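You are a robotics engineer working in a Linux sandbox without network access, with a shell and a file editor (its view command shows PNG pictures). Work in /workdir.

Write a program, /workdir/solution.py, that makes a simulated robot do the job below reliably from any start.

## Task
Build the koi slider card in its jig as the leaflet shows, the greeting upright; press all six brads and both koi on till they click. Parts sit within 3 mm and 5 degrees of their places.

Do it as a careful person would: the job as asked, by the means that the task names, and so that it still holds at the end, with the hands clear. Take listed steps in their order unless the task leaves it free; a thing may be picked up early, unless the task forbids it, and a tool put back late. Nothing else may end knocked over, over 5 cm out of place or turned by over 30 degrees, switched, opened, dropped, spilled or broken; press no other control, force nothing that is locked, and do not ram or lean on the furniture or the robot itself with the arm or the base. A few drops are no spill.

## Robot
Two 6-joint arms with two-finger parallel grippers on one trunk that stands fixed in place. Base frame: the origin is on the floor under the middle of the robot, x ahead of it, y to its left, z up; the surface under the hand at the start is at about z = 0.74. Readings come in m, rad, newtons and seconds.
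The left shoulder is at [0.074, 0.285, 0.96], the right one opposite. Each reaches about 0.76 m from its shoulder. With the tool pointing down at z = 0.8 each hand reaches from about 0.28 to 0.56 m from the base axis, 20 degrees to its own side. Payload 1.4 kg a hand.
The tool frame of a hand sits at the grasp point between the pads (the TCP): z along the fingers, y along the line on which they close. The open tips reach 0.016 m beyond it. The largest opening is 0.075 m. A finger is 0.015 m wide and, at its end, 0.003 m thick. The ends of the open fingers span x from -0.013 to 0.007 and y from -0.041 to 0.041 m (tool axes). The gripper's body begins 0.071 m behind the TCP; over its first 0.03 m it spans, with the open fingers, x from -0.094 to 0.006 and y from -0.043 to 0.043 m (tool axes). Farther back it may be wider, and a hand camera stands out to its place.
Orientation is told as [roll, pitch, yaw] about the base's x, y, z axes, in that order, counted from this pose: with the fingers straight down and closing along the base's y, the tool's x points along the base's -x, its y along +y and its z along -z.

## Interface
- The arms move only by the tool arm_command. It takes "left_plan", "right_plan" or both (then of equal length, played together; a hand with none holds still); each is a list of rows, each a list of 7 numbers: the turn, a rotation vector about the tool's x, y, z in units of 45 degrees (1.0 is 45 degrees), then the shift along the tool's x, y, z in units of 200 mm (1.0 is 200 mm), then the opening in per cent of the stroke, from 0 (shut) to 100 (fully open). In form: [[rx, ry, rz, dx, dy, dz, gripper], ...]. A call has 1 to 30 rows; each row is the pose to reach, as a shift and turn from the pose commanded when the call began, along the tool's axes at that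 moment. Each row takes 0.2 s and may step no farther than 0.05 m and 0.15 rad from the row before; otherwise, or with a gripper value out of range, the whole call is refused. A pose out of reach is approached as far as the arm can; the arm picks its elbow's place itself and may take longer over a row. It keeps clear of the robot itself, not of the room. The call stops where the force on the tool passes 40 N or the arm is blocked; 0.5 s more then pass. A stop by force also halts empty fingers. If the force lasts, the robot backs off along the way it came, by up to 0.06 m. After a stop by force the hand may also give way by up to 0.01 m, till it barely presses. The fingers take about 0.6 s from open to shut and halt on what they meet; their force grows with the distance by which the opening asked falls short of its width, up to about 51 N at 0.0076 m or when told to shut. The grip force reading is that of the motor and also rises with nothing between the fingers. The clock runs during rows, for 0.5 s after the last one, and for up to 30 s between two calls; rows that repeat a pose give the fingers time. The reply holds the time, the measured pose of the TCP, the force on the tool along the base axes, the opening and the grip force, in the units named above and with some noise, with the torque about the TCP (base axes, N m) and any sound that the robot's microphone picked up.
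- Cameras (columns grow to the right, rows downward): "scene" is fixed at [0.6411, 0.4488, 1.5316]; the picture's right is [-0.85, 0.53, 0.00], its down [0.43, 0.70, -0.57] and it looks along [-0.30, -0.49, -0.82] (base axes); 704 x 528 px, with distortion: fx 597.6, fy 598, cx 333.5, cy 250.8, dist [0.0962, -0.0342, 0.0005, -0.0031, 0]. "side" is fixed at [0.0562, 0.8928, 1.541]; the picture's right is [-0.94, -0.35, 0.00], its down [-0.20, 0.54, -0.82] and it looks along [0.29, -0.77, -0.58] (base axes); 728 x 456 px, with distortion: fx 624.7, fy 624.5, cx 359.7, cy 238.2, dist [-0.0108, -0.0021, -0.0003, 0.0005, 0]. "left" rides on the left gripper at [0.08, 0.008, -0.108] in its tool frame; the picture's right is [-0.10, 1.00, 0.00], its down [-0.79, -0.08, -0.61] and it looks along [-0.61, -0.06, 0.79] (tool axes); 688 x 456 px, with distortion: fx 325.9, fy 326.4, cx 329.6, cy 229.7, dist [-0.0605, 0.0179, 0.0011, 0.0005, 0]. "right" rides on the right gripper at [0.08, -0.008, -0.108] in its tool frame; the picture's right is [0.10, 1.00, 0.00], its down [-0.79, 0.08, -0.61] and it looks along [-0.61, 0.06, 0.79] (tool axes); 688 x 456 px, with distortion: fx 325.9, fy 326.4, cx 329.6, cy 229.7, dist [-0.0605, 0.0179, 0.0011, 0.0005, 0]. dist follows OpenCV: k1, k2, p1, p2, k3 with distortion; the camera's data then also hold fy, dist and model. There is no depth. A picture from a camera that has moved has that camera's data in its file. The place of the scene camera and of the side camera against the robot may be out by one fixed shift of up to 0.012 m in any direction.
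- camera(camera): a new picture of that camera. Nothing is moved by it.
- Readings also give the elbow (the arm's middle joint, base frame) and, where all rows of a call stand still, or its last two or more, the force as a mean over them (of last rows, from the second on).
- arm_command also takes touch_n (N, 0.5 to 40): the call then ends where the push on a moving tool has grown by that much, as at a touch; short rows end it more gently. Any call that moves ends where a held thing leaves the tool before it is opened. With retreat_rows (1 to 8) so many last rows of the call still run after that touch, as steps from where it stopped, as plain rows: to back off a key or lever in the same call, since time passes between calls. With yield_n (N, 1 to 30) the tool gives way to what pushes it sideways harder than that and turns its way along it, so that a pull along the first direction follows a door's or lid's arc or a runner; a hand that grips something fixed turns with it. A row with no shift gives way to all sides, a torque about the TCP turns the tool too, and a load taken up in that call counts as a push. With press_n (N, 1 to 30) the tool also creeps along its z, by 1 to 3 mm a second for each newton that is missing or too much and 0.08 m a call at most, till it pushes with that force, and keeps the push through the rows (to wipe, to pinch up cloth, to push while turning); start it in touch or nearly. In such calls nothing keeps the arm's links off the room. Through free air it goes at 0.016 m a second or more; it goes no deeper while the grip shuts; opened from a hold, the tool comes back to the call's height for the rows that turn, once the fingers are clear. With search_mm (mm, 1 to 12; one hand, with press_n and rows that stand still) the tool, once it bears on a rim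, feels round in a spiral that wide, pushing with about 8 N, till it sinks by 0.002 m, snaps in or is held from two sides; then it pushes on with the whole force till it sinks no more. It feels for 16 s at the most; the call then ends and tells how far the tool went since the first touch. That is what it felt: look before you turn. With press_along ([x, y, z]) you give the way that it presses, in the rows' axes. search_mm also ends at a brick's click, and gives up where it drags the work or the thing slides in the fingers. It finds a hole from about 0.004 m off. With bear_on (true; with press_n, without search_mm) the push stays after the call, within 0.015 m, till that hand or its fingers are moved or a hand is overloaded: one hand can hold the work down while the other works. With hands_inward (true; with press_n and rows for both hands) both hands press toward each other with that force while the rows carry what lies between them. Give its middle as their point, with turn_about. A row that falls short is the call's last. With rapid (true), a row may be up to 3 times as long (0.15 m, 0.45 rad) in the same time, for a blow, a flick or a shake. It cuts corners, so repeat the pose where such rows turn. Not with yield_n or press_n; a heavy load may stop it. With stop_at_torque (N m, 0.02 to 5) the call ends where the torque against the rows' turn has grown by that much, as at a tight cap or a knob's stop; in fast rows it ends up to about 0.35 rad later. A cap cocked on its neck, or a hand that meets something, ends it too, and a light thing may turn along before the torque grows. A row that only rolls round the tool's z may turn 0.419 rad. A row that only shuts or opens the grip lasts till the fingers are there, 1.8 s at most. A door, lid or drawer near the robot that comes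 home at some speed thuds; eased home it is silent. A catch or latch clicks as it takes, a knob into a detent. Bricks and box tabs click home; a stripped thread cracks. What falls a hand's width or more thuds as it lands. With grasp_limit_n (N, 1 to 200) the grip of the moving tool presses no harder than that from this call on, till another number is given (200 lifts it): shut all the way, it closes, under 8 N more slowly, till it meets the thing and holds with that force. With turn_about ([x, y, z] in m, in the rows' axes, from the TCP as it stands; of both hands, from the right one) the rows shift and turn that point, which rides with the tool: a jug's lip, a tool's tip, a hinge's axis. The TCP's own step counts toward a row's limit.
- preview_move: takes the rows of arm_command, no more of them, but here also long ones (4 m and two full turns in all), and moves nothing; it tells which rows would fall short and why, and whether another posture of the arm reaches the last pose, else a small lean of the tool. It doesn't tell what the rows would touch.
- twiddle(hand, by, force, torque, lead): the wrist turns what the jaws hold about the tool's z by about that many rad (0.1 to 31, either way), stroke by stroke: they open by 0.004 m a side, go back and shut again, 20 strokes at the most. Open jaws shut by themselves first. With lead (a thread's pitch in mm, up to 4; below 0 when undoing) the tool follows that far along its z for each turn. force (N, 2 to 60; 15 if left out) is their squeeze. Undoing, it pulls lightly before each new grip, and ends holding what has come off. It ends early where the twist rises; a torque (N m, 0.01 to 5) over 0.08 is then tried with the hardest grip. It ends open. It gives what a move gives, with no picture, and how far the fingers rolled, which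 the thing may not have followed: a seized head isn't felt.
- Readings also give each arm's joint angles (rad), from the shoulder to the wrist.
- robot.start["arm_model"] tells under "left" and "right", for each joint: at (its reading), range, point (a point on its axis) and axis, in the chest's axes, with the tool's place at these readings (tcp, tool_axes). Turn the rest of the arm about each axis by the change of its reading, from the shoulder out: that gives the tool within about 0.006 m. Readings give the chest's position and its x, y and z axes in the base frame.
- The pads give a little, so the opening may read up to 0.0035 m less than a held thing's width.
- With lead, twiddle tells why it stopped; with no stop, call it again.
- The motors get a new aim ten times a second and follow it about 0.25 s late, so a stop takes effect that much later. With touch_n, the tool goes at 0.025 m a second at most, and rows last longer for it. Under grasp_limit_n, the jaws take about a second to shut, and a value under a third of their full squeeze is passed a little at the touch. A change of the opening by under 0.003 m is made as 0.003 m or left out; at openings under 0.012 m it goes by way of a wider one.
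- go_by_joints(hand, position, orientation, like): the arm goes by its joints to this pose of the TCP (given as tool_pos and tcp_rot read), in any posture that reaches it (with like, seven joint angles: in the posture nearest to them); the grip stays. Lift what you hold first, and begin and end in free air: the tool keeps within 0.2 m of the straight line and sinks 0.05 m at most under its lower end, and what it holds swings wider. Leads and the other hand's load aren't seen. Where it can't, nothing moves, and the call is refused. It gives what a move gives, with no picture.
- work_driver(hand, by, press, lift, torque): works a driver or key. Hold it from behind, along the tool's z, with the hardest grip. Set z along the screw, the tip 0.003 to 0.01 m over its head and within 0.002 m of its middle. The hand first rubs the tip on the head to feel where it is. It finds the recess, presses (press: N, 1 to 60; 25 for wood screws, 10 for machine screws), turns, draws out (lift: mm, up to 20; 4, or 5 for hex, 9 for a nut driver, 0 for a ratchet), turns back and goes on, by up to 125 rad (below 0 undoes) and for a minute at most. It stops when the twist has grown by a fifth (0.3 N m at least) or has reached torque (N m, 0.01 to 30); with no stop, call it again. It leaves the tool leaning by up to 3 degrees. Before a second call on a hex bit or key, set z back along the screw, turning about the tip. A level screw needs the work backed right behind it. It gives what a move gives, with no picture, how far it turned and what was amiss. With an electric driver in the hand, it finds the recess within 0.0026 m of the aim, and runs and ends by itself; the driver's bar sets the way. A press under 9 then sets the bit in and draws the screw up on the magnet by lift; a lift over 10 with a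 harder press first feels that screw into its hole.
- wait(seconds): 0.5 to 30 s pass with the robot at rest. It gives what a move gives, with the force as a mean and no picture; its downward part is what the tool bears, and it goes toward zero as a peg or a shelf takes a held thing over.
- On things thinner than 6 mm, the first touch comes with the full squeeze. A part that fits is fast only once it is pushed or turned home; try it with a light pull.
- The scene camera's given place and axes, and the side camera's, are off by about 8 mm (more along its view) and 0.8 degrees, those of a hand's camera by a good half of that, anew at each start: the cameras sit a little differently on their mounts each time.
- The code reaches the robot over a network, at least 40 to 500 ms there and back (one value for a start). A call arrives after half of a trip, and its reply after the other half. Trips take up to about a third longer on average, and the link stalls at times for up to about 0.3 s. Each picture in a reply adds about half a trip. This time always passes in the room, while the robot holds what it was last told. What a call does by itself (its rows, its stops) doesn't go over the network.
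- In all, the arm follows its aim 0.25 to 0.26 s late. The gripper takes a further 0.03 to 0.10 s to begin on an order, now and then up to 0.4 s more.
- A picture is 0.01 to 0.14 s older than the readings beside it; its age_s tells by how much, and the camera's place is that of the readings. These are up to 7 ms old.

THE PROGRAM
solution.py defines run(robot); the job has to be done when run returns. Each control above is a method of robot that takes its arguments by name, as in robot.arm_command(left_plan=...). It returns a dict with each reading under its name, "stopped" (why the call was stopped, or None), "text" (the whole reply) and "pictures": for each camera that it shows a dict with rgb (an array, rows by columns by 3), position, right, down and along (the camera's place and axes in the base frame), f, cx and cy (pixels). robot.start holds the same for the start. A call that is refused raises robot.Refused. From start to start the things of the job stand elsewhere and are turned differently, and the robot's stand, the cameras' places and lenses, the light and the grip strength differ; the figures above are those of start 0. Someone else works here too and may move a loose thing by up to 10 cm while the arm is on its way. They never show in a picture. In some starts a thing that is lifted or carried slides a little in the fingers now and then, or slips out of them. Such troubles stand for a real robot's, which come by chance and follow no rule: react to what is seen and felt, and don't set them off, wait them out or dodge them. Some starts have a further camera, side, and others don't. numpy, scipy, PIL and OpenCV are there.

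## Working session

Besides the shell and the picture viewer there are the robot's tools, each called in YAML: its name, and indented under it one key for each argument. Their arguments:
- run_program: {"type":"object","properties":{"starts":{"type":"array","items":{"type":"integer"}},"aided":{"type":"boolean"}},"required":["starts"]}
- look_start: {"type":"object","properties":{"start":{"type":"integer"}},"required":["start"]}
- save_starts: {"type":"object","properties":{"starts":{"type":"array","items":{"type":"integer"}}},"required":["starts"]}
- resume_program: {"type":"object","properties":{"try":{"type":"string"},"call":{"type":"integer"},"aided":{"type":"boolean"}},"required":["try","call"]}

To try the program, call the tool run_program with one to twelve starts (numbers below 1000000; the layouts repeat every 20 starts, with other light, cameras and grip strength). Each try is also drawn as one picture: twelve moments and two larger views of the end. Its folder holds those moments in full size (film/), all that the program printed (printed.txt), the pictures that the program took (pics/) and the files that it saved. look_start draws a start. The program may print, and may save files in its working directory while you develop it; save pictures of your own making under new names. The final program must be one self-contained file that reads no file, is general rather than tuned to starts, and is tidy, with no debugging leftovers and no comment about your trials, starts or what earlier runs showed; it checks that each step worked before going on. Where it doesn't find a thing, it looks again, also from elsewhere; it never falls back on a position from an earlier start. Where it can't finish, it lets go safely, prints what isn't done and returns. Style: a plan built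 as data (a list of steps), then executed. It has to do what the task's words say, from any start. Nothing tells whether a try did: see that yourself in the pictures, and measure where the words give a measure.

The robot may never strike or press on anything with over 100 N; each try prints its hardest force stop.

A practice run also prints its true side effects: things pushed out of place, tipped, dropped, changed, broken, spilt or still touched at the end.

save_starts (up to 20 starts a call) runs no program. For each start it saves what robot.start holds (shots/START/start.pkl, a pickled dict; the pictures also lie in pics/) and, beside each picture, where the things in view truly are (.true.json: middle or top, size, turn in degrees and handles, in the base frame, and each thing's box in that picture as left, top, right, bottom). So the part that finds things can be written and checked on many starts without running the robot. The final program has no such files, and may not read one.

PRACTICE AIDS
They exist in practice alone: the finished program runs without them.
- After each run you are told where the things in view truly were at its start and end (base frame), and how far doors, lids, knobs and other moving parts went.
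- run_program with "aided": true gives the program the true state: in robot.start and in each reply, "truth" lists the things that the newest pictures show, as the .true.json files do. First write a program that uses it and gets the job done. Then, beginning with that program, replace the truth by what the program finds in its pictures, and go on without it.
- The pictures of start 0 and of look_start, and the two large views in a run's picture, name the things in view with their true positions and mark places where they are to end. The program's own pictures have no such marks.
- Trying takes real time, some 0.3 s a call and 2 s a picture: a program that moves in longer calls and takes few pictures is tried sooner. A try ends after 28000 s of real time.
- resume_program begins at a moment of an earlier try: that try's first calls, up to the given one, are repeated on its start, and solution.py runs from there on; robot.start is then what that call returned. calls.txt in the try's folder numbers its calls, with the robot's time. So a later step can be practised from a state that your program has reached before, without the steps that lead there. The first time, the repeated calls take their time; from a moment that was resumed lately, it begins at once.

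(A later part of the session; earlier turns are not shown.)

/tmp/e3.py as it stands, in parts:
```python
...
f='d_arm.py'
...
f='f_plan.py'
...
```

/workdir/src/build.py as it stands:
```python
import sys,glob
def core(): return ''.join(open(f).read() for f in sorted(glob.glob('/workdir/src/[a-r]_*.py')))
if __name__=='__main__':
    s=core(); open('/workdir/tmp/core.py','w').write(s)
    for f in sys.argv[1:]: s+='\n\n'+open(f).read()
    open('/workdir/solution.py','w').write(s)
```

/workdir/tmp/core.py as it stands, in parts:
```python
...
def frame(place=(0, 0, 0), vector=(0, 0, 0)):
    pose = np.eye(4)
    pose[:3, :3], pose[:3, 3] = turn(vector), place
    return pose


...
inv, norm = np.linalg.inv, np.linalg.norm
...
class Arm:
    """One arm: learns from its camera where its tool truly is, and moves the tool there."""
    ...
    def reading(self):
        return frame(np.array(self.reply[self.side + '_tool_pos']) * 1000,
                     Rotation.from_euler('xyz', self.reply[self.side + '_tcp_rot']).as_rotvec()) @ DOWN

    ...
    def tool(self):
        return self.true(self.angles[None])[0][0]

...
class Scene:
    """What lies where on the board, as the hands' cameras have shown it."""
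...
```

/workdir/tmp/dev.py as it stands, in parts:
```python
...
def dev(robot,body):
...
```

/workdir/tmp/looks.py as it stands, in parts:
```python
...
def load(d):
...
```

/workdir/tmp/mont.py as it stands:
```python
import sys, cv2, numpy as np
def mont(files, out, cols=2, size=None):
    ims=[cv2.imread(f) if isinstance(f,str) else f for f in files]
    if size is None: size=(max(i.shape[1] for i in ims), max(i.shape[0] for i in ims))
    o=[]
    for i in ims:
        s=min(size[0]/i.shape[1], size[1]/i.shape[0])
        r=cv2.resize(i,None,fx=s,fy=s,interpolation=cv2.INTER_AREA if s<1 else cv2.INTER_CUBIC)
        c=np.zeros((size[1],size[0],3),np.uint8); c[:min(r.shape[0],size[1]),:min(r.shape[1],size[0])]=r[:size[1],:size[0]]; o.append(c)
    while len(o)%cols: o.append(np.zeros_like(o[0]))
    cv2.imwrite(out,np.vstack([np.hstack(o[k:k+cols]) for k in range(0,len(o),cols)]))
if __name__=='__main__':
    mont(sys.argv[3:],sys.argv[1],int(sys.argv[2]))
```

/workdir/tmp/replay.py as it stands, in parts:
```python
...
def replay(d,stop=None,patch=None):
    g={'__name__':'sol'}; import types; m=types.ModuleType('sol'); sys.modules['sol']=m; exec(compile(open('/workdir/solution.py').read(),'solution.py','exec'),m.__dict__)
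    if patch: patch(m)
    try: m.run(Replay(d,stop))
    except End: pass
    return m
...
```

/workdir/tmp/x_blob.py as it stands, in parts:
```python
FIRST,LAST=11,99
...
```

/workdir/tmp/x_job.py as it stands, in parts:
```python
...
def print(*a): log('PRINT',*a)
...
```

resume_program:
  try: "020_start2"
  call: 450
  aided: true

```text
start 2: the program ran to its end; ended at 1029 s after 228 calls; force stops 0; side effects: none; picture: runs/025_start2/film.png
truly, at the start (base frame, m): black spacer strip middle [0.459, -0.3, 0.761], turned -90.0 degrees; black spacer strip middle [0.411, -0.3, 0.761], turned -90.0 degrees; black spacer strip middle [0.363, -0.3, 0.761], turned -90.0 degrees; mint green inked band middle [0.372, 0.19, 0.76], turned -90.0 degrees; teal inked band middle [0.297, 0.19, 0.76], turned -90.0 degrees; blue inked band middle [0.447, 0.19, 0.76], turned -90.0 degrees; greeting banner middle [0.227, 0.19, 0.76], turned -90.0 degrees; lily pad middle [0.227, -0.245, 0.76], turned -90.0 degrees; white slider middle [0.27, 0.017, 0.755], turned 124.0 degrees; lily pad middle [0.227, -0.345, 0.76], turned -90.0 degrees; white slider middle [0.27, -0.095, 0.755], turned -90.0 degrees; orange koi middle [0.297, -0.242, 0.761], turned -90.0 degrees; orange koi middle [0.297, -0.342, 0.761], turned -90.0 degrees; gold brad middle [0.169, -0.03, 0.745], turned -104.0 degrees; gold brad middle [0.182, -0.296, 0.754], turned -109.0 degrees; gold brad middle [0.221, -0.101, 0.754], turned 60.0 degrees
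truly, at the end (base frame, m): mint green inked band middle [0.431, -0.055, 0.757], turned -90.0 degrees; teal inked band middle [0.386, -0.054, 0.757], turned -90.0 degrees; blue inked band middle [0.342, -0.055, 0.757], turned -90.0 degrees; greeting banner middle [0.343, -0.056, 0.76], turned -90.0 degrees; lily pad middle [0.431, 0.019, 0.76], turned -88.0 degrees; white slider middle [0.364, -0.054, 0.758], turned 95.0 degrees; lily pad middle [0.431, -0.129, 0.76], turned -90.0 degrees; white slider middle [0.409, -0.054, 0.758], turned -105.0 degrees; orange koi middle [0.297, -0.243, 0.761], turned -90.0 degrees; orange koi middle [0.297, -0.343, 0.761], turned -90.0 degrees; gold brad middle [0.169, -0.03, 0.745], turned -104.0 degrees; gold brad middle [0.182, -0.296, 0.754], turned -109.0 degrees; gold brad middle [0.431, 0.019, 0.768], turned 105.0 degrees; gold brad middle [0.387, 0.019, 0.765], turned -25.0 degrees; gold brad middle [0.431, -0.129, 0.768], turned 164.0 degrees; gold brad middle [0.387, -0.129, 0.765], turned 42.0 degrees
```

```bash
cd /workdir/runs/025_start2; grep -E "#####|===|PRINT|>>|lower|press" log.txt | cut -c1-210 | head -120
```

```text
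  0 ##### step 11 brad on the far left pin
  0 === brad left at [-166.2 -45.7 0 0 0 0] spin -90 hold [0 2.9 17.9 0 10 90] seat [44 74 13 0 0 -45] 1.9s
  6   lower left 0.6 calls 4 miss [0.7 -0.3 -0.6 2.1 0.3 -1.3] lag 2.5 Fz 0.5
 11   lower left 0.5 calls 4 miss [0.1 0.3 -0.5 4.6 0 0.2] lag 2.2 Fz 2.0
 22   lower left -1.0 calls 5 miss [-0.3 0.3 1 1.8 -0.1 1] lag 2.1 Fz 0.4
 36   lower left 0.6 calls 13 miss [0.3 1.3 -0.6 -0.1 1.8 3.8] lag 9.6 Fz 2.4
 38   press 10 F [0.4, -0.7, 9.9] tool [45.8 76.4 31 0.1 9.7 44.8] w 12.7
 39   press 14 F [1.0, -1.0, 13.2] tool [45.6 76.7 30.3 0.2 9.6 44.8] w 12.7
 40    >> heard: snap
 40   press 17 F [-0.9, 1.1, 17.5] tool [45.5 77.1 28.8 0.4 9.4 44.8] w 12.7
 41   press 0 F [-2.5, 0.5, 1.3] tool [45.5 76.2 31.5 0.1 10 44.8] w 12.7
 45 ##### step 12 brad on the far right pin
 45 === brad right at [-162.1 -250.2 0 0 0 0] spin -90 hold [0 0.8 17.5 0 0 90] seat [44 -74 13 0 0 -60] 1.4s
 53   lower left -0.2 calls 4 miss [-0.1 -0.1 0.2 1.7 -1.1 -2.9] lag 0.4 Fz 0.0
 59   lower left -0.2 calls 5 miss [0.7 -0.4 0.2 -2 -6.3 2.5] lag 1.5 Fz 2.5
 69   lower left -0.7 calls 4 miss [-0.1 -0.1 0.7 0.7 -1.8 0.7] lag 1.8 Fz -0.7
 78   lower left 0.6 calls 8 miss [-0.4 0 -0.6 -3.4 6.9 -2.2] lag 3.7 Fz 1.2
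 80   press 10 F [-0.5, -1.1, 9.7] tool [44.7 -72.9 29.7 0.1 0 30.3] w 12.7
 81   press 14 F [-1.9, -1.9, 14.0] tool [44.5 -72.8 28.9 0.1 0 30.3] w 12.7
 82    >> heard: snap
 82   press 17 F [0.8, 0.1, 16.6] tool [44.5 -72.7 27.8 -0.1 0.2 30.3] w 12.7
 83   press 0 F [-6.1, -1.8, 0.4] tool [44.3 -72.9 29.7 -0.1 0.1 30.3] w 12.7
 87 ##### step 13 brad on the middle left pin
 87 === brad right at [-140.9 -338.5 0 0 0 0] spin 60 hold [0 -0.8 17.5 0 0 -90] seat [0 74 10 0 0 105] 1.3s
 93   lower left -0.9 calls 4 miss [0.3 -0.3 0.9 6 1.6 1.6] lag 0.3 Fz 0.6
 99   lower left 0.1 calls 5 miss [-0.9 0.8 -0.1 -1.3 1.4 0.2] lag 2.0 Fz 2.3
110   lower left 0.1 calls 5 miss [-0.6 -0.3 -0.1 -2.9 1.5 -1.4] lag 3.2 Fz 0.9
119   lower left 0.4 calls 8 miss [0.4 -1.3 -0.4 2.9 -3 6.4] lag 2.1 Fz 0.3
121   press 10 F [-3.4, -3.3, 8.8] tool [1.8 75 26.2 -0.6 0.1 14.6] w 12.7
122    >> heard: snap
122   press 14 F [-0.8, -0.1, 12.8] tool [1.7 75.3 24.9 -0.8 0 14.6] w 12.7
123   press 0 F [-0.9, -1.4, 0.0] tool [2.1 75.1 27.2 -0.4 0.1 14.7] w 12.7
127 ##### step 14 brad on the middle right pin
127 === brad right at [-174.2 -339.5 0 0 0 0] spin -105 hold [0 2.9 17.9 0 10 90] seat [0 -74 10 0 0 -60] 0.9s
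134   lower left -0.6 calls 4 miss [0.9 1.2 0.6 5.2 -1.4 -2.8] lag -0.2 Fz 1.2
141   lower left 0.7 calls 6 miss [0.5 0 -0.7 -2.9 -5 4.6] lag 3.4 Fz 4.3
151   lower left -1.2 calls 4 miss [0.7 0.2 1.2 2.6 -6.8 0] lag 1.5 Fz 0.9
161   lower left 0.5 calls 9 miss [-0.5 -0.8 -0.5 2.1 -5.4 -5] lag 3.9 Fz 1.9
163   press 10 F [0.7, 0.3, 9.2] tool [3.2 -71.2 27.3 -0.3 10 29.8] w 12.7
164   press 14 F [-1.3, -1.6, 14.0] tool [3.4 -71.2 26.8 -0.2 10.1 29.9] w 12.7
165    >> heard: snap
165   press 17 F [-1.1, -1.9, 17.0] tool [3.4 -71.1 25.4 -0.4 10.1 29.9] w 12.7
166   press 0 F [-1.2, -1.5, 0.1] tool [2.4 -72.2 28 -0.4 10.5 29.9] w 12.7
170 ##### step 15 brad on the near left pin
170 === brad right at [-206.3 -242.7 0 0 0 0] spin -90 hold [0 5.2 17.8 0 20 90] seat [-44 74 13 0 0 30] 1.3s
177   lower left 0.1 calls 4 miss [1.3 0.5 -0.1 3 -0.9 -1.7] lag 0.3 Fz 0.2
178 PRINT the brad is not where it was
187 === brad right at [-205 -241.2 0 0 0 0] spin -90 hold [0 5.2 17.8 0 20 90] seat [-44 74 13 0 0 30] 0.9s
194   lower left -0.4 calls 5 miss [0.2 0.6 0.4 0.4 -0.5 1.4] lag 0.9 Fz 0.9
195 PRINT the brad is not where it was
204 === brad right at [-205 -240.8 0 0 0 0] spin 90 hold [0 -5.2 17.8 0 20 -90] seat [-44 74 13 0 0 -150] 1.0s
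211   lower left 0.2 calls 5 miss [-0.4 0.1 -0.2 4.8 0.3 -3.6] lag 1.5 Fz 0.2
212 PRINT the brad is not where it was
221 === brad right at [-204.9 -241 0 0 0 0] spin 90 hold [0 -5.2 17.8 0 20 -90] seat [-44 74 13 0 0 -150] 1.0s
227   lower left -0.8 calls 4 miss [-0.2 0.3 0.8 -1.9 0.6 -2.2] lag 1.5 Fz 0.0
228 PRINT the brad is not where it was
228 PRINT not done Step(kind='brad', where='on the near left pin', seat=(-44, 74, 13), click=True)
```

View /workdir/runs/025_start2/film.png

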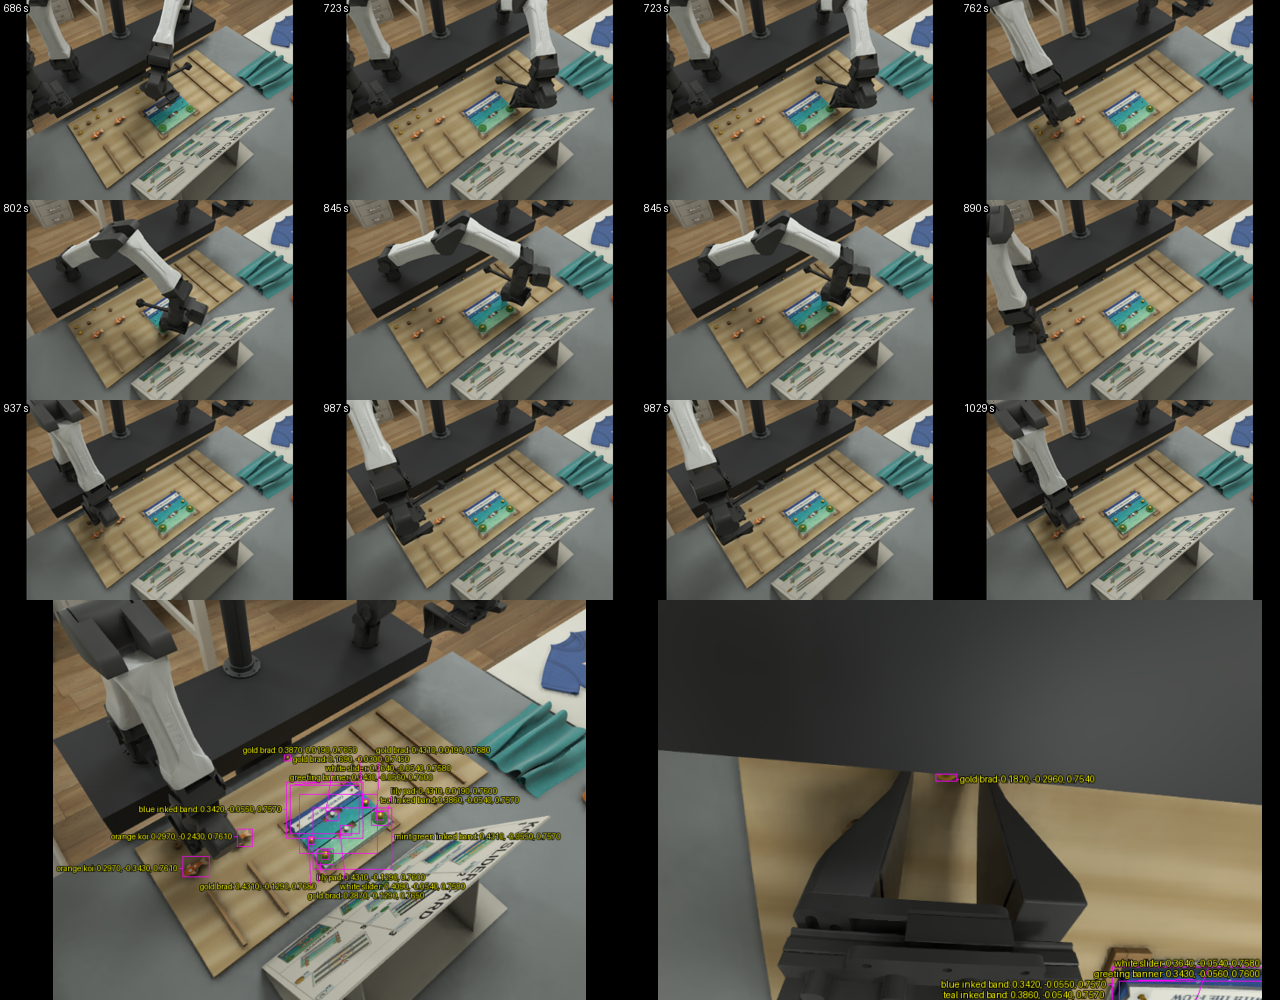

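```bash
cd /workdir/runs/025_start2; sed -n '/step 15/,$p' log.txt | cut -c1-200 | head -40; ls pics | tail -20; cat ../../tmp/ov2.py; cat ../../tmp/replay.py
```

```text
170 ##### step 15 brad on the near left pin
170 === brad right at [-206.3 -242.7 0 0 0 0] spin -90 hold [0 5.2 17.8 0 20 90] seat [-44 74 13 0 0 30] 1.3s
173 cam right seen 218 sup 0.64 model err [-1.8 0.4 0.5 3.6 3.1 -1] local err [-1.8 0.4 0.5]
173   fit brad seen 59 sup 0.64 [-207.8 -241.6 0 0 0 -90] moved [-1.5 1.2 0 0 0 0] TRUE-est [2.8 0.6 -0.3] y-109 t0
177   lower left 0.1 calls 4 miss [1.3 0.5 -0.1 3 -0.9 -1.7] lag 0.3 Fz 0.2
178 cam right seen 160 sup 0.61 model err [-0.8 0.6 0.8 3.8 0.7 -0.7] local err [0.7 0 0.4]
178   fit brad seen 59 sup 0.00 [-207.8 -241.6 0 0 0 -90] moved [0 0 0 0 0 0] TRUE-est [2.8 0.6 -0.3] y-109 t0
178   update missing ['brad']
178 PRINT the brad is not where it was
181 cam right seen 661 sup 0.86 model err [-0.1 -0.2 -0.3 0.1 -0.8 -1] local err [-0.1 -0.2 -0.3]
181   update missing ['brad']
183 cam right seen 596 sup 0.86 model err [-0.4 0.5 -0.4 0.5 1.4 1.7] local err [-0.4 0.5 -0.4]
183   update missing ['brad']
185 cam right seen 434 sup 0.82 model err [0 0.5 -0.6 -0.3 -1.2 1.6] local err [0 0.5 -0.6]
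185   update missing ['brad']
187 cam right seen 115 sup 0.98 model err [-0.5 0 0.1 0.7 2.4 -0.2] local err [-0.5 0 0.1]
187   update missing []
187 === brad right at [-205 -241.2 0 0 0 0] spin -90 hold [0 5.2 17.8 0 20 90] seat [-44 74 13 0 0 30] 0.9s
189 cam right seen 218 sup 0.75 model err [-1.8 0 0.9 3.4 2.6 -3.1] local err [-1.8 0 0.9]
189   fit brad seen 59 sup 0.54 [-207.4 -240.8 0 0 0 -90] moved [-2.4 0.4 0 0 0 0] TRUE-est [2.4 -0.2 -0.2] y-109 t0
194   lower left -0.4 calls 5 miss [0.2 0.6 0.4 0.4 -0.5 1.4] lag 0.9 Fz 0.9
195 cam right seen 162 sup 0.57 model err [-1.4 0.6 0.9 4.9 1.8 -1.1] local err [0.2 0.6 0.1]
195   fit brad seen 59 sup 0.14 [-207.1 -240.2 0 0 0 -90] moved [0.2 0.6 0 0 0 0] TRUE-est [2.1 -0.8 -0.2] y-109 t0
195   update missing ['brad']
195 PRINT the brad is not where it was
198 cam right seen 670 sup 0.86 model err [-0.1 -0.4 -0.3 0.2 -0.4 -2.3] local err [-0.1 -0.4 -0.3]
198   update missing ['brad']
200 cam right seen 603 sup 0.84 model err [-0.3 0.3 -0.3 0.4 1.4 0.7] local err [-0.3 0.3 -0.3]
200   update missing ['brad']
202 cam right seen 422 sup 0.83 model err [0.2 0.7 -0.5 0.4 -1.4 1.5] local err [0.2 0.7 -0.5]
202   update missing ['brad']
204 cam right seen 113 sup 0.99 model err [-0.3 0 0.2 0.7 1.3 0] local err [-0.3 0 0.2]
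204   update missing []
204 === brad right at [-205 -240.8 0 0 0 0] spin 90 hold [0 -5.2 17.8 0 20 -90] seat [-44 74 13 0 0 -150] 1.0s
206 cam right seen 212 sup 0.76 model err [-0.4 0.1 0.6 2.5 -0.1 -2.3] local err [-0.4 0.1 0.6]
206   fit brad seen 59 sup 0.63 [-206 -240.7 0 0 0 90] moved [-0.9 0.1 0 0 0 0] TRUE-est [1 -0.3 -0.2] y-109 t0
211   lower left 0.2 calls 5 miss [-0.4 0.1 -0.2 4.8 0.3 -3.6] lag 1.5 Fz 0.2
212 cam right seen 163 sup 0.58 model err [-0.1 0.3 0.4 2.8 0.1 -1.2] local err [0.2 0.2 -0.1]
212   fit brad seen 59 sup 0.15 [-206 -239.6 0 0 0 90] moved [0 1.1 0 0 0 0] TRUE-est [1 -1.4 -0.2] y-109 t0
212   update missing ['brad']
709_right.json
709_right.png
711_right.json
711_right.png
714_right.json
714_right.png
720_right.json
720_right.png
723_right.json
723_right.png
725_right.json
725_right.png
727_right.json
727_right.png
729_right.json
729_right.png
731_right.json
731_right.png
736_right.json
736_right.png
from ov import *
d,calls,kind=sys.argv[1],eval(sys.argv[2]),sys.argv[3]; rad=int(sys.argv[4]) if len(sys.argv)>4 else 32
def crop(m):
    if m.S.held: return m.S.held.pose[:3,3]+(0,0,4),rad
    t=m.S.working.tool[:3,3]; return min((p for p in m.S.things if p.kind==kind),key=lambda p:np.linalg.norm(p.pose[:3,3]-t)).pose[:3,3]+(0,0,4),rad
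m,ims=grab('../runs/'+d,calls,192//rad,crop); mont(ims,'m1.png',3)
import glob,pickle,cv2,sys,runpy
class End(BaseException): pass
class Replay:
    class Refused(Exception): pass
    def __init__(s,d,stop=None):
        s.d=d; s.start,s.calls=pickle.load(open(d+'/rec.pkl','rb')); s.i=0; s.files=sorted((f for f in glob.glob(d+'/pics/*.png') if '/000_' not in f),key=lambda f:int(f.split('/')[-1].split('_')[0])); s.stop=stop or len(s.calls)
    def __getattr__(s,name):
        def f(**kw):
            if s.i>=s.stop: raise End
            n,k,rep=s.calls[s.i]; s.i+=1
            if n!=name or set(k)-{'grasp_limit_n'}!=set(kw)-{'grasp_limit_n'}: print('diverged at',s.i,n,name); raise End
            rep=dict(rep)
            if 'pictures' in rep: rep['pictures']={c:dict(v,rgb=cv2.imread(s.files.pop(0))[...,::-1].copy()) for c,v in rep['pictures'].items()}
            return rep
        return f
def replay(d,stop=None,patch=None):
    g={'__name__':'sol'}; import types; m=types.ModuleType('sol'); sys.modules['sol']=m; exec(compile(open('/workdir/solution.py').read(),'solution.py','exec'),m.__dict__)
    if patch: patch(m)
    try: m.run(Replay(d,stop))
    except End: pass
    return m
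if __name__=='__main__':
    m=replay(sys.argv[1],int(sys.argv[2]) if len(sys.argv)>2 else None); print('\n'.join(m.LOG))
```

View /workdir/start0/pics/000_side.png

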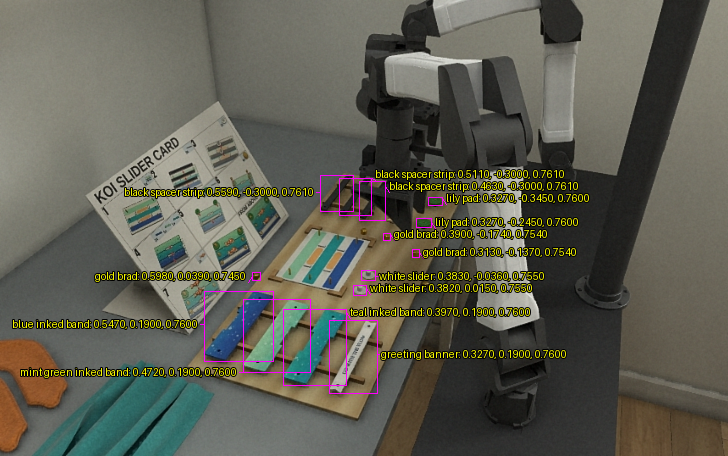

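```bash
cd /workdir/runs/025_start2; python3 - <<'E'
import cv2,glob,numpy as np
fs=sorted(glob.glob('pics/*.png'),key=lambda f:int(f.split('/')[-1].split('_')[0]))
sel=fs[-12:]
print(sel)
ims=[cv2.resize(cv2.imread(f),None,fx=.6,fy=.6) for f in sel]
cv2.imwrite('/workdir/tmp/m1.png',np.vstack([np.hstack(ims[i:i+3]) for i in range(0,12,3)]))
E
cat /workdir/tmp/ov.py; cat /workdir/tmp/looks.py
```

```text
['pics/705_right.png', 'pics/707_right.png', 'pics/709_right.png', 'pics/711_right.png', 'pics/714_right.png', 'pics/720_right.png', 'pics/723_right.png', 'pics/725_right.png', 'pics/727_right.png', 'pics/729_right.png', 'pics/731_right.png', 'pics/736_right.png']
from replay import *
import numpy as np
from mont import mont
def overlay(m,v,things,wanted=None,scale=1,crop=None):
    im=v.image.clip(0,255).astype(np.uint8)[...,::-1].copy(); im[v.hidden]=im[v.hidden]*0.6+np.array([50,0,0])
    im=cv2.resize(im,None,fx=scale,fy=scale,interpolation=cv2.INTER_CUBIC)
    pts,nr,ci,co=v.edges(things,things if wanted is None else wanted)
    if len(pts):
        px=v.project(pts); o=v.seek(px,nr,ci,co,3)
        for p,e in zip(px,o):
            x,y=((p+0.5)*scale-0.5).round().astype(int); c=(0,255,0) if abs(e)<1.2 else (0,0,255); im[max(y,0):y+1+(scale>1),max(x,0):x+1+(scale>1)]=c
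    if crop is not None:
        c=((v.project(crop[0])+0.5)*scale).astype(int); r=int(crop[1]*scale); im=cv2.copyMakeBorder(im,r,r,r,r,0); c=np.clip(c,0,np.array(im.shape[1::-1])-2*r); im=im[c[1]:c[1]+2*r,c[0]:c[0]+2*r]
    return im
def grab(d,calls,scale=1,crop=None,stop=None):
    """overlay of each look as it stands when the next call is made"""
    out={}
    def patch(m):
        op=m.Arm.picture; state={}
        def pic(self):
            v=op(self); state['v']=v; state['n']=m.REC.n; return v
        m.Arm.picture=pic
        og=m.Recorder.__getattr__
        def ga(s,name):
            if state.get('n') in calls and state['n'] not in out:
                v=state['v']; im=overlay(m,v,m.S.things,None,scale,crop(m) if crop else None); cv2.putText(im,str(state['n']),(5,20),0,0.7,(0,255,255),2); out[state['n']]=im
            return og(s,name)
        m.Recorder.__getattr__=ga
    m=replay(d,stop or max(calls)+1,patch); return m,[out[c] for c in calls if c in out]
if __name__=='__main__':
    m,ims=grab('../runs/'+sys.argv[1],eval(sys.argv[2])); mont(ims,'m1.png',2)
"""python3 looks.py DIR : replays and stores every look (needs matching solution.py)"""
from replay import *
import numpy as np,copy
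def collect(d):
    out=[]
    def patch(m):
        ol=m.Scene.look
        def look(self,arm):
            v=ol(self,arm)
            if v is not None:
                out.append(dict(n=m.REC.n,img=v.image.clip(0,255).astype(np.uint8),hidden=np.packbits(v.hidden),pose=v.pose.copy(),focal=v.focal,centre=v.centre,tool=arm.tool,
                    things=[(t.kind,t.pose.copy(),t is self.held,t in self.built) for t in self.things[1:]],truth=m.REC.truth))
            return v
        m.Scene.look=look
    replay('../runs/'+d,None,patch); pickle.dump(out,open(f'looks_{d}.pkl','wb')); print(len(out))
def load(d):
    import core
    for L in pickle.load(open(f'looks_{d}.pkl','rb')):
        v=object.__new__(core.View); v.image=L['img'].astype(np.float32); v.pose,v.focal,v.centre=L['pose'],L['focal'],L['centre']
        v.hidden=np.unpackbits(L['hidden'])[:v.image[...,0].size].reshape(v.image.shape[:2])>0
        th=[core.Thing('jig',core.jig(),np.eye(4))]
        for k,p,h,b in L['things']:
            t=core.Thing(k,core.SHAPES[k],p); t.held,t.built=h,b; th.append(t)
        yield L['n'],v,th,L
if __name__=='__main__': collect(sys.argv[1])
```

View /workdir/tmp/m1.png

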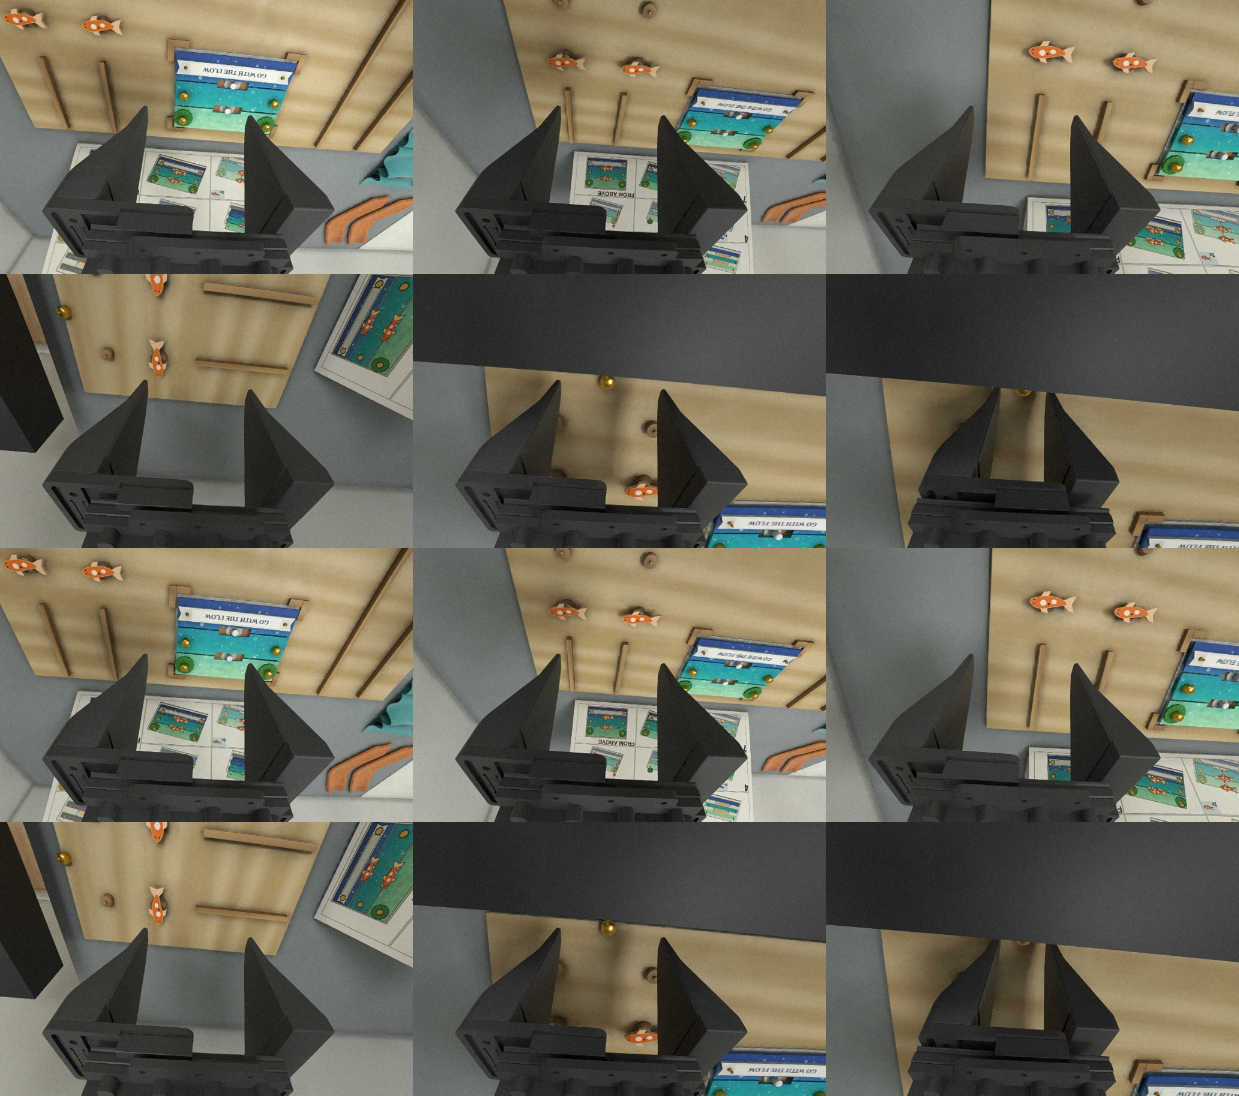

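```bash
cd /workdir/tmp; cat > plat.py <<'E'
from replay import *
import numpy as np
out=[]
def patch(m):
    ol=m.Scene.look
    def look(self,arm):
        v=ol(self,arm)
        if v is not None and m.REC.n>170: out.append((m.REC.n,v,arm.stand.copy(),arm.tool.copy(),arm.reading.copy(), arm.faults.copy()))
        return v
    m.Scene.look=look
m=replay('../runs/025_start2',None,patch)
pickle.dump([(n,v.image.astype(np.uint8),v.pose,v.focal,v.centre,s,t,r,f) for n,v,s,t,r,f in out],open('plat.pkl','wb'))
for n,v,s,t,r,f in out:
    cam=np.linalg.inv(s)@v.pose; print(n,cam[:3,3].round(0),(np.linalg.inv(s)@t)[:3,3].round(0),r[:3,3].round(0))
E
python3 plat.py
```

```text
diverged at 5 arm_command camera
```

```bash
cd /workdir/tmp; ls ../runs/025_start2/pics/*.png | wc -l; ls ../runs/025_start2/pics/*.png | sort -t/ -k5 -n | head -8; python3 - <<'E'
import pickle
s,c=pickle.load(open('/workdir/runs/025_start2/rec.pkl','rb'))
print(sum(len(r.get('pictures',{})) for n,k,r in c), list(s['pictures']))
print([(n,list(r.get('pictures',{}))) for n,k,r in c[:8]])
E
```

```text
45
../runs/025_start2/pics/501_left.png
../runs/025_start2/pics/503_left.png
../runs/025_start2/pics/508_left.png
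../runs/025_start2/pics/514_left.png
../runs/025_start2/pics/518_left.png
../runs/025_start2/pics/524_left.png
../runs/025_start2/pics/547_left.png
../runs/025_start2/pics/551_right.png
44 ['left']
[('arm_command', []), ('camera', ['left']), ('arm_command', []), ('arm_command', []), ('arm_command', []), ('arm_command', []), ('camera', ['left']), ('arm_command', [])]
```

```bash
cd /workdir/tmp; python3 - <<'E'
s=open('replay.py').read()
s=s.replace("s.stop=stop or len(s.calls)","s.stop=stop or len(s.calls); s.files=s.files[len(s.files)-sum(len(r.get('pictures',{})) for n,k,r in s.calls):]")
open('replay.py','w').write(s)
E
time python3 plat.py
```

```text
173 [ 136. -296.  942.] [ 172. -287.  812.] [ 185. -295.  814.]
178 [ 134. -296.  913.] [ 171. -289.  783.] [ 184. -297.  784.]
181 [ 236. -115. 1049.] [ 315. -107.  940.] [ 327. -117.  940.]
183 [ 147. -284. 1012.] [ 246. -276.  920.] [ 259. -284.  917.]
185 [ 284. -372. 1004.] [ 333. -364.  879.] [ 346. -371.  879.]
187 [ 327. -228. 1009.] [ 334. -307.  900.] [ 347. -313.  898.]
189 [ 135. -293.  940.] [ 172. -285.  811.] [ 185. -292.  812.]
195 [ 135. -296.  912.] [ 172. -288.  783.] [ 185. -296.  783.]
198 [ 233. -114. 1050.] [ 312. -106.  941.] [ 324. -116.  941.]
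200 [ 147. -282. 1010.] [ 246. -275.  918.] [ 259. -283.  916.]
202 [ 285. -372. 1004.] [ 335. -364.  879.] [ 348. -372.  879.]
204 [ 327. -228. 1008.] [ 335. -306.  898.] [ 348. -312.  896.]
206 [ 137. -294.  940.] [ 174. -287.  810.] [ 186. -294.  812.]
212 [ 137. -295.  913.] [ 174. -288.  783.] [ 186. -295.  784.]
215 [ 236. -116. 1048.] [ 315. -108.  939.] [ 327. -118.  939.]
217 [ 146. -284. 1011.] [ 244. -276.  919.] [ 258. -284.  916.]
219 [ 285. -373. 1004.] [ 334. -366.  878.] [ 346. -373.  879.]
221 [ 327. -228. 1008.] [ 335. -307.  899.] [ 348. -313.  897.]
223 [ 139. -294.  942.] [ 176. -287.  812.] [ 188. -294.  813.]
228 [ 137. -296.  912.] [ 173. -288.  782.] [ 185. -296.  783.]
real	0m18.410s
user	0m18.480s
sys	0m0.377s
```

```bash
cd /workdir/tmp; cat > plat2.py <<'E'
import pickle,numpy as np,cv2
from core import *
D=pickle.load(open('plat.pkl','rb'))
rays=[]
for n,im,pose,f,c,s,t,r,fa in D:
    st=(fa*Arm.FAULTS).reshape(4,6)[2]; base=frame(st[:3],st[3:])@s
    cam=inv(base)@pose
    g=im.astype(int).sum(2)
    if n in (173,178,189,195,206,212,223,228):
        for col in (250,300,450,550,620):
            p=im[:,col].astype(int); wood=(p[:,0]-p[:,2]>25); j=np.argmax(wood)
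            d=cam[:3,:3]@np.r_[(np.array([col,j-0.5])-c)/f,1]
            rays.append((n,cam[:3,3],d))
        print(n,cam[:3,3].round(1),[round(d[0]/d[2],3) for _,_,d in rays[-5:]])
    if n==221: cv2.imwrite('m1.png',cv2.resize(im[...,::-1],None,fx=1.6,fy=1.6)); print(cam.round(3),f,c)
A=np.array([[1,-d[0]/d[2]] for n,o,d in rays]); b=np.array([o[0]-o[2]*d[0]/d[2] for n,o,d in rays])
x=np.linalg.lstsq(A,b,rcond=None)[0]; print(x,(A@x-b).round(1))
print(st)
E
python3 plat2.py
```

```text
173 [ 152.8 -305.1  940. ] [np.float64(-0.127), np.float64(-0.127), np.float64(-0.128), np.float64(-0.128), np.float64(-0.128)]
178 [ 150.9 -305.6  910.5] [np.float64(-0.239), np.float64(-0.356), np.float64(-0.235), np.float64(-0.235), np.float64(-0.237)]
189 [ 152.5 -302.7  937.2] [np.float64(-0.13), np.float64(-0.129), np.float64(-0.127), np.float64(-0.126), np.float64(-0.126)]
195 [ 151.9 -304.9  908.9] [np.float64(-0.206), np.float64(-0.41), np.float64(-0.206), np.float64(-0.206), np.float64(-0.204)]
206 [ 154.5 -303.8  936.5] [np.float64(-0.119), np.float64(-0.118), np.float64(-0.116), np.float64(-0.113), np.float64(-0.112)]
212 [ 153.9 -304.1  908.9] [np.float64(-0.192), np.float64(-0.442), np.float64(-0.188), np.float64(-0.186), np.float64(-0.186)]
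[[ 9.940000e-01  9.500000e-02  5.400000e-02  3.447520e+02]
 [ 1.080000e-01 -7.850000e-01 -6.100000e-01 -2.370950e+02]
 [-1.600000e-02  6.120000e-01 -7.900000e-01  1.002174e+03]
 [ 0.000000e+00  0.000000e+00  0.000000e+00  1.000000e+00]] [325.9 326.4] [349.6 249.7]
223 [ 156.1 -304.   937.7] [np.float64(-0.107), np.float64(-0.108), np.float64(-0.103), np.float64(-0.102), np.float64(-0.101)]
228 [ 153.2 -305.4  907.7] [np.float64(-0.211), np.float64(-0.332), np.float64(-0.208), np.float64(-0.207), np.float64(-0.205)]
[159.36439117 884.64817772] [-0.5 -0.5 -0.5 -0.5 -0.5  2.3 -0.7  2.4  2.4  2.4  0.   0.1  0.2  0.2
  0.2  2.5 -2.4  2.5  2.5  2.6 -1.3 -1.2 -1.1 -1.  -0.9  0.8 -5.2  0.9
  1.   1.  -2.5 -2.5 -2.2 -2.2 -2.1  1.3 -1.5  1.3  1.4  1.4]
[-1.35766463e+01  7.84465276e+00  5.89134475e+00 -3.69199796e-03
 -1.22985566e-02 -4.68337293e-03]
```

View /workdir/tmp/m1.png

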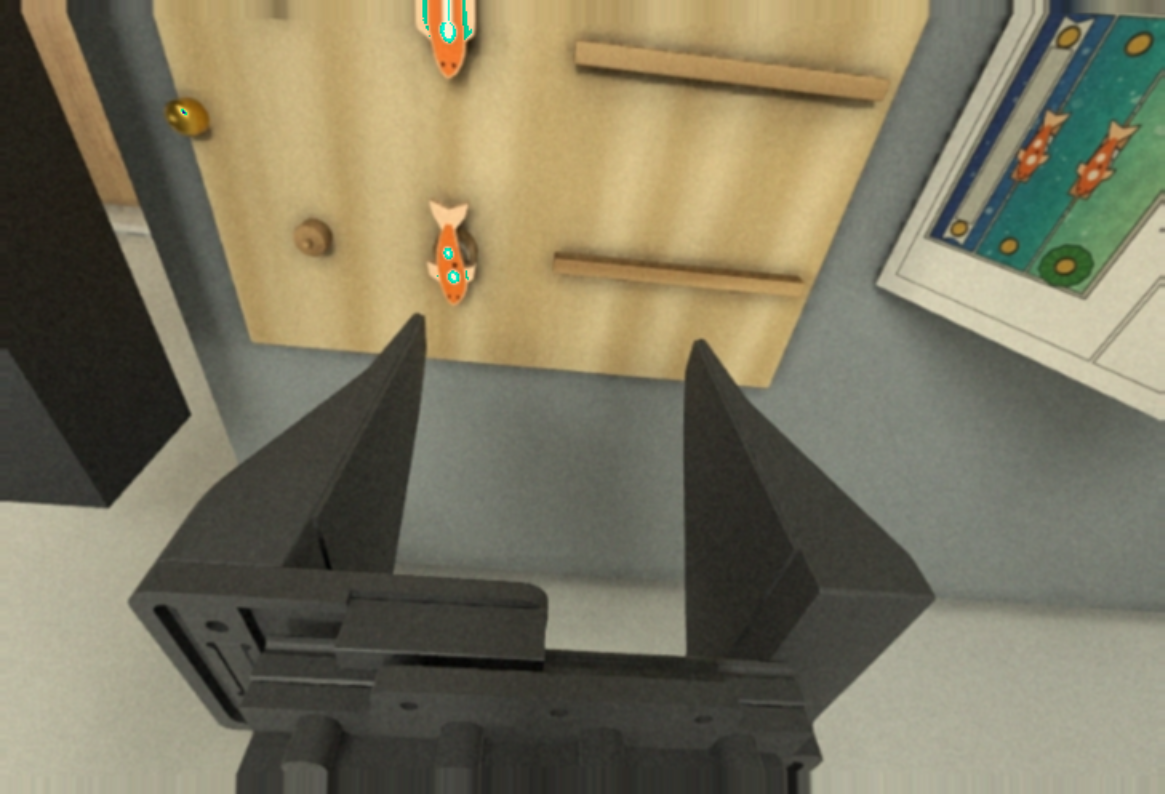

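```bash
cd /workdir/src; cat > resume.py <<'E'
import sys,pickle,zlib,base64,os
d,k=sys.argv[1],int(sys.argv[2]); last=int(sys.argv[3]) if len(sys.argv)>3 else 99; first=int(sys.argv[4]) if len(sys.argv)>4 else k
n,b=pickle.load(open(f'/workdir/runs/{d}/states.pkl','rb'))[k]
total=len([l for l in open(f'/workdir/runs/{d}/calls.txt') if l.split() and l.split()[0].rstrip(':.').isdigit()]); own=len(pickle.load(open(f'/workdir/runs/{d}/rec.pkl','rb'))[1]) if os.path.exists(f'/workdir/runs/{d}/rec.pkl') else total
open('/workdir/tmp/x_blob.py','w').write(f"FIRST,LAST={first},{last}\nBLOB={base64.b64encode(zlib.compress(b))!r}\n")
os.system('cd /workdir/src; python3 build.py ../tmp/dev.py ../tmp/x_job.py ../tmp/x_blob.py '+' '.join(sys.argv[5:])); print('resume at call',n+total-own,total,own)
E
head -3 ../runs/025_start2/calls.txt | cut -c1-150; tail -2 ../runs/025_start2/calls.txt | cut -c1-150; python3 resume.py 025_start2 15 99 17
```

```text
1 4.9 s arm_command
2 7.2 s arm_command
3 10.5 s arm_command
677 1028.8 s arm_command
678 1028.9 s camera
resume at call 620 678 228
```

resume_program:
  try: "025_start2"
  call: 620
  aided: true

```text
start 2: the program ran to its end; ended at 1072 s after 107 calls; force stops 0; side effects: none; picture: runs/026_start2/film.png
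truly, at the start (base frame, m): black spacer strip middle [0.459, -0.3, 0.761], turned -90.0 degrees; black spacer strip middle [0.411, -0.3, 0.761], turned -90.0 degrees; black spacer strip middle [0.363, -0.3, 0.761], turned -90.0 degrees; mint green inked band middle [0.372, 0.19, 0.76], turned -90.0 degrees; teal inked band middle [0.297, 0.19, 0.76], turned -90.0 degrees; blue inked band middle [0.447, 0.19, 0.76], turned -90.0 degrees; greeting banner middle [0.227, 0.19, 0.76], turned -90.0 degrees; lily pad middle [0.227, -0.245, 0.76], turned -90.0 degrees; white slider middle [0.27, 0.017, 0.755], turned 124.0 degrees; lily pad middle [0.227, -0.345, 0.76], turned -90.0 degrees; white slider middle [0.27, -0.095, 0.755], turned -90.0 degrees; orange koi middle [0.297, -0.242, 0.761], turned -90.0 degrees; orange koi middle [0.297, -0.342, 0.761], turned -90.0 degrees; gold brad middle [0.169, -0.03, 0.745], turned -104.0 degrees; gold brad middle [0.182, -0.296, 0.754], turned -109.0 degrees; gold brad middle [0.221, -0.101, 0.754], turned 60.0 degrees
truly, at the end (base frame, m): mint green inked band middle [0.432, -0.055, 0.757], turned -90.0 degrees; teal inked band middle [0.387, -0.054, 0.757], turned -90.0 degrees; blue inked band middle [0.342, -0.055, 0.757], turned -90.0 degrees; greeting banner middle [0.343, -0.056, 0.76], turned -90.0 degrees; lily pad middle [0.432, 0.019, 0.76], turned -88.0 degrees; white slider middle [0.366, -0.054, 0.758], turned 95.0 degrees; lily pad middle [0.432, -0.129, 0.76], turned -90.0 degrees; white slider middle [0.411, -0.051, 0.758], turned -104.0 degrees; orange koi middle [0.411, -0.049, 0.764], turned -90.0 degrees; orange koi middle [0.366, -0.052, 0.764], turned -90.0 degrees; gold brad middle [0.169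, -0.03, 0.745], turned -104.0 degrees; gold brad middle [0.182, -0.296, 0.754], turned -109.0 degrees; gold brad middle [0.431, 0.019, 0.768], turned 105.0 degrees; gold brad middle [0.387, 0.019, 0.765], turned -25.0 degrees; gold brad middle [0.431, -0.129, 0.768], turned 164.0 degrees; gold brad middle [0.387, -0.129, 0.765], turned 42.0 degrees
```

```bash
cd /workdir/runs/026_start2; grep -v "cam " log.txt | cut -c1-200
```

```text
  0 ##### step 17 koi on the far slider
  0 === koi right at [-90.1 -190.5 8 0 0 0.4] spin 0 hold [0 -3.2 20 0 0 90] seat [22.8 0.3 10 0 0 0] 0.3s
  3   fit koi seen 120 sup 0.88 [-90.5 -190.9 8.1 0 0 0.3] moved [-0.4 -0.4 0 0.1 0 -1.7] TRUE-est [0.5 0 -0.1] y-90 t0
  6   lower left -1.5 calls 3 miss [1 0.1 1.5 1 -7.6 0.9] lag 0.1 Fz -0.3
  7   fit koi seen 120 sup 0.93 [-90.6 -191.5 8.1 0 0 0.5] moved [-0.1 -0.6 0.1 0.1 0 3.2] TRUE-est [0.6 0.6 -0.1] y-90 t0
 11   lower left 0.5 calls 4 miss [-1 -0.4 -0.5 -0.7 1.1 0.6] lag 0.5 Fz 1.1
 12   grip 0 width 21.7 force 28.6
 13   fit koi seen 120 sup 0.93 [-90.1 -191 8.2 0 0 -0.1] moved [0.5 0.5 0.1 0 0 -11.3] TRUE-est [1.1 1.1 0.8] y-91 t1
 17   fit koi seen 137 sup 0.86 [25.3 0.9 46.9 0.4 -0.1 -0.3] moved [0 -0.2 0.1 2.6 0.3 -5.7] TRUE-est [-0.3 0.2 1.1] y-91 t0
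 17   fit koi seen 138 sup 0.93 [25.4 -0.1 48.4 0 -0.1 -0.4] moved [0.1 -1.2 1.7 -5.1 0.7 -6.1] TRUE-est [-0.4 1.2 -0.4] y-91 t0
 22   lower left 0.5 calls 5 miss [-0.3 -0.2 -0.5 0.8 4.6 0] lag 3.0 Fz 0.9
 23   fit koi seen 138 sup 0.85 [23.3 0.8 26.6 0.1 -0.2 -0.2] moved [0 -0.1 0.1 1.6 0.4 -1.4] TRUE-est [-0.3 0.3 0.4] y-90 t1
 23   fit koi seen 136 sup 0.88 [23.4 -0.1 27.9 -0.2 -0.2 -0.1] moved [0.1 -0.9 1.4 -3.8 1.5 -1.2] TRUE-est [-0.4 1.1 -0.9] y-90 t1
 37   lower left 0.8 calls 14 miss [-1.5 -0.9 -0.8 -3.1 8.5 -0.2] lag 12.1 Fz 4.8
 38   grip 0 width 21.4 force 56.0
 39   press 10 F [1.3, 0.4, 9.1] tool [23.7 -0.3 29.9 -0.4 0.2 91.2] w 21.4
 40   press 14 F [1.0, -0.1, 13.5] tool [23.3 -0.1 29 -0.2 0.2 91.2] w 21.4
 41    >> heard: snap
 41   press 17 F [0.6, -0.2, 16.8] tool [22.7 0 27.7 0 0.2 91.2] w 21.4
 42   press 0 F [0.5, 0.1, 1.4] tool [24.7 0.4 30.2 -0.4 0.2 91.1] w 21.4
 43   grip 28.6 width 28.5 force 0.1
 45   grip 75 width 75.0 force 0.0
 46   fit koi seen 203 sup 0.76 [23.9 3.6 10.1 0 0 0.7] moved [1.1 3.3 0.1 0.3 0 12.6] TRUE-est [0.1 -0.6 0.9] y-90 t0
 46 ##### step 18 koi on the near slider
 46 === koi right at [-90.5 -291.4 8 0 0 0] spin 0 hold [0 -3.2 20 0 0 90] seat [-21.9 0.4 10 0 0 0] 0.1s
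 49   fit koi seen 120 sup 0.88 [-90.5 -290.2 8 0 0 0.2] moved [0 1.2 0 0.1 0 3.8] TRUE-est [0.5 -0.7 -0.1] y-90 t0
 52   lower left -0.8 calls 3 miss [0.8 -0.5 0.8 -0.2 1.1 -2.1] lag -0.5 Fz -0.2
 53   fit koi seen 120 sup 0.93 [-90.3 -290 8.1 0 0 0.6] moved [0.2 0.2 0.1 0.1 0 6.2] TRUE-est [0.4 -0.9 -0.1] y-90 t0
 57   lower left 0.5 calls 4 miss [-0.2 -0.2 -0.5 0.8 4.3 -3.7] lag 1.0 Fz -0.2
 58   grip 0 width 21.7 force 28.8
 59   fit koi seen 120 sup 0.96 [-91.1 -290 8.2 0 0 0.4] moved [-0.8 0 0.1 0.1 0 -3.8] TRUE-est [0.1 0 0.8] y-90 t0
 63   fit koi seen 132 sup 0.79 [-21.3 1 47 0.3 -0.3 -0.2] moved [0 -0.2 0.1 2.5 -0.1 -4.6] TRUE-est [0.3 0.1 1] y-91 t1
 63   fit koi seen 139 sup 0.80 [-21.3 0.3 48 0.5 -0.2 -0.2] moved [0.1 -0.9 1.1 5.6 0.7 -5.7] TRUE-est [0.3 0.9 0] y-91 t1
 68   lower left -0.4 calls 5 miss [0.5 -0.2 0.4 -0.1 -0.3 -1.2] lag 2.5 Fz 0.0
 69   fit koi seen 134 sup 0.60 [-22.5 0.6 25.7 0.1 0 -0.1] moved [0 0 0.1 2.1 0 -3.3] TRUE-est [0.4 0.5 0.3] y-90 t0
 69   fit koi seen 134 sup 0.65 [-22.4 -0.1 26.6 0.2 0 -0.1] moved [0 -0.6 1 4.1 0.3 -3] TRUE-est [0.4 1.2 -0.6] y-90 t0
 79   lower left 4.3 calls 10 miss [-1.5 -0.8 -4.3 -2.2 5.4 2.2] lag 13.1 Fz 5.0
 81   fit koi seen 134 sup 0.72 [-21.3 0 31 -0.5 0.3 -0.1] moved [0 -0.1 0.1 1.7 0.1 1.3] TRUE-est [0.3 0.1 0] y-90 t1
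 81   fit koi seen 136 sup 0.74 [-21.2 -0.8 32 -0.4 0.3 -0.1] moved [0.1 -0.9 1.1 2.4 0.2 1] TRUE-est [0.2 0.8 -1] y-90 t1
 84   lower left -0.4 calls 3 miss [-0.5 -0.5 0.4 -3.9 -0.5 0.8] lag 1.8 Fz 0.0
 85   fit koi seen 134 sup 0.65 [-21.4 0.9 25.6 0.2 0 -0.1] moved [0 0 0 0.3 0 -0.6] TRUE-est [-0.6 0.2 0.4] y-90 t0
 85   fit koi seen 136 sup 0.63 [-21.4 0.3 26.5 -0.1 0 -0.1] moved [0.1 -0.6 0.9 -5.3 0.3 -0.6] TRUE-est [-0.6 0.8 -0.5] y-90 t0
 98   lower left 0.9 calls 13 miss [-0.6 0.1 -0.9 4.6 9.5 -1.4] lag 12.1 Fz 6.3
 99   grip 0 width 21.4 force 56.1
100   press 10 F [0.3, 0.5, 10.1] tool [-21.3 -2.2 28.9 -0.1 0.6 90.7] w 21.4
101   press 14 F [-0.5, 0.6, 13.0] tool [-22 -1.5 28.6 -0.1 0.5 90.8] w 21.4
102    >> heard: snap
102   press 17 F [2.3, -0.1, 16.3] tool [-22.4 -1.1 27.7 0 0.6 90.9] w 21.4
103   press 0 F [0.0, -0.3, 0.1] tool [-21.1 -2 29.6 -0.3 0.8 90.9] w 21.4
104   grip 28.6 width 28.5 force 0.0
106   grip 75 width 75.0 force 0.0
107   fit koi seen 199 sup 0.62 [-21.2 1 10.1 0 0 0.6] moved [0.8 0.7 0.1 0.4 -0.1 10.8] TRUE-est [0.2 -0.9 0.9] y-90 t0
107 cpu 4 real 214
```

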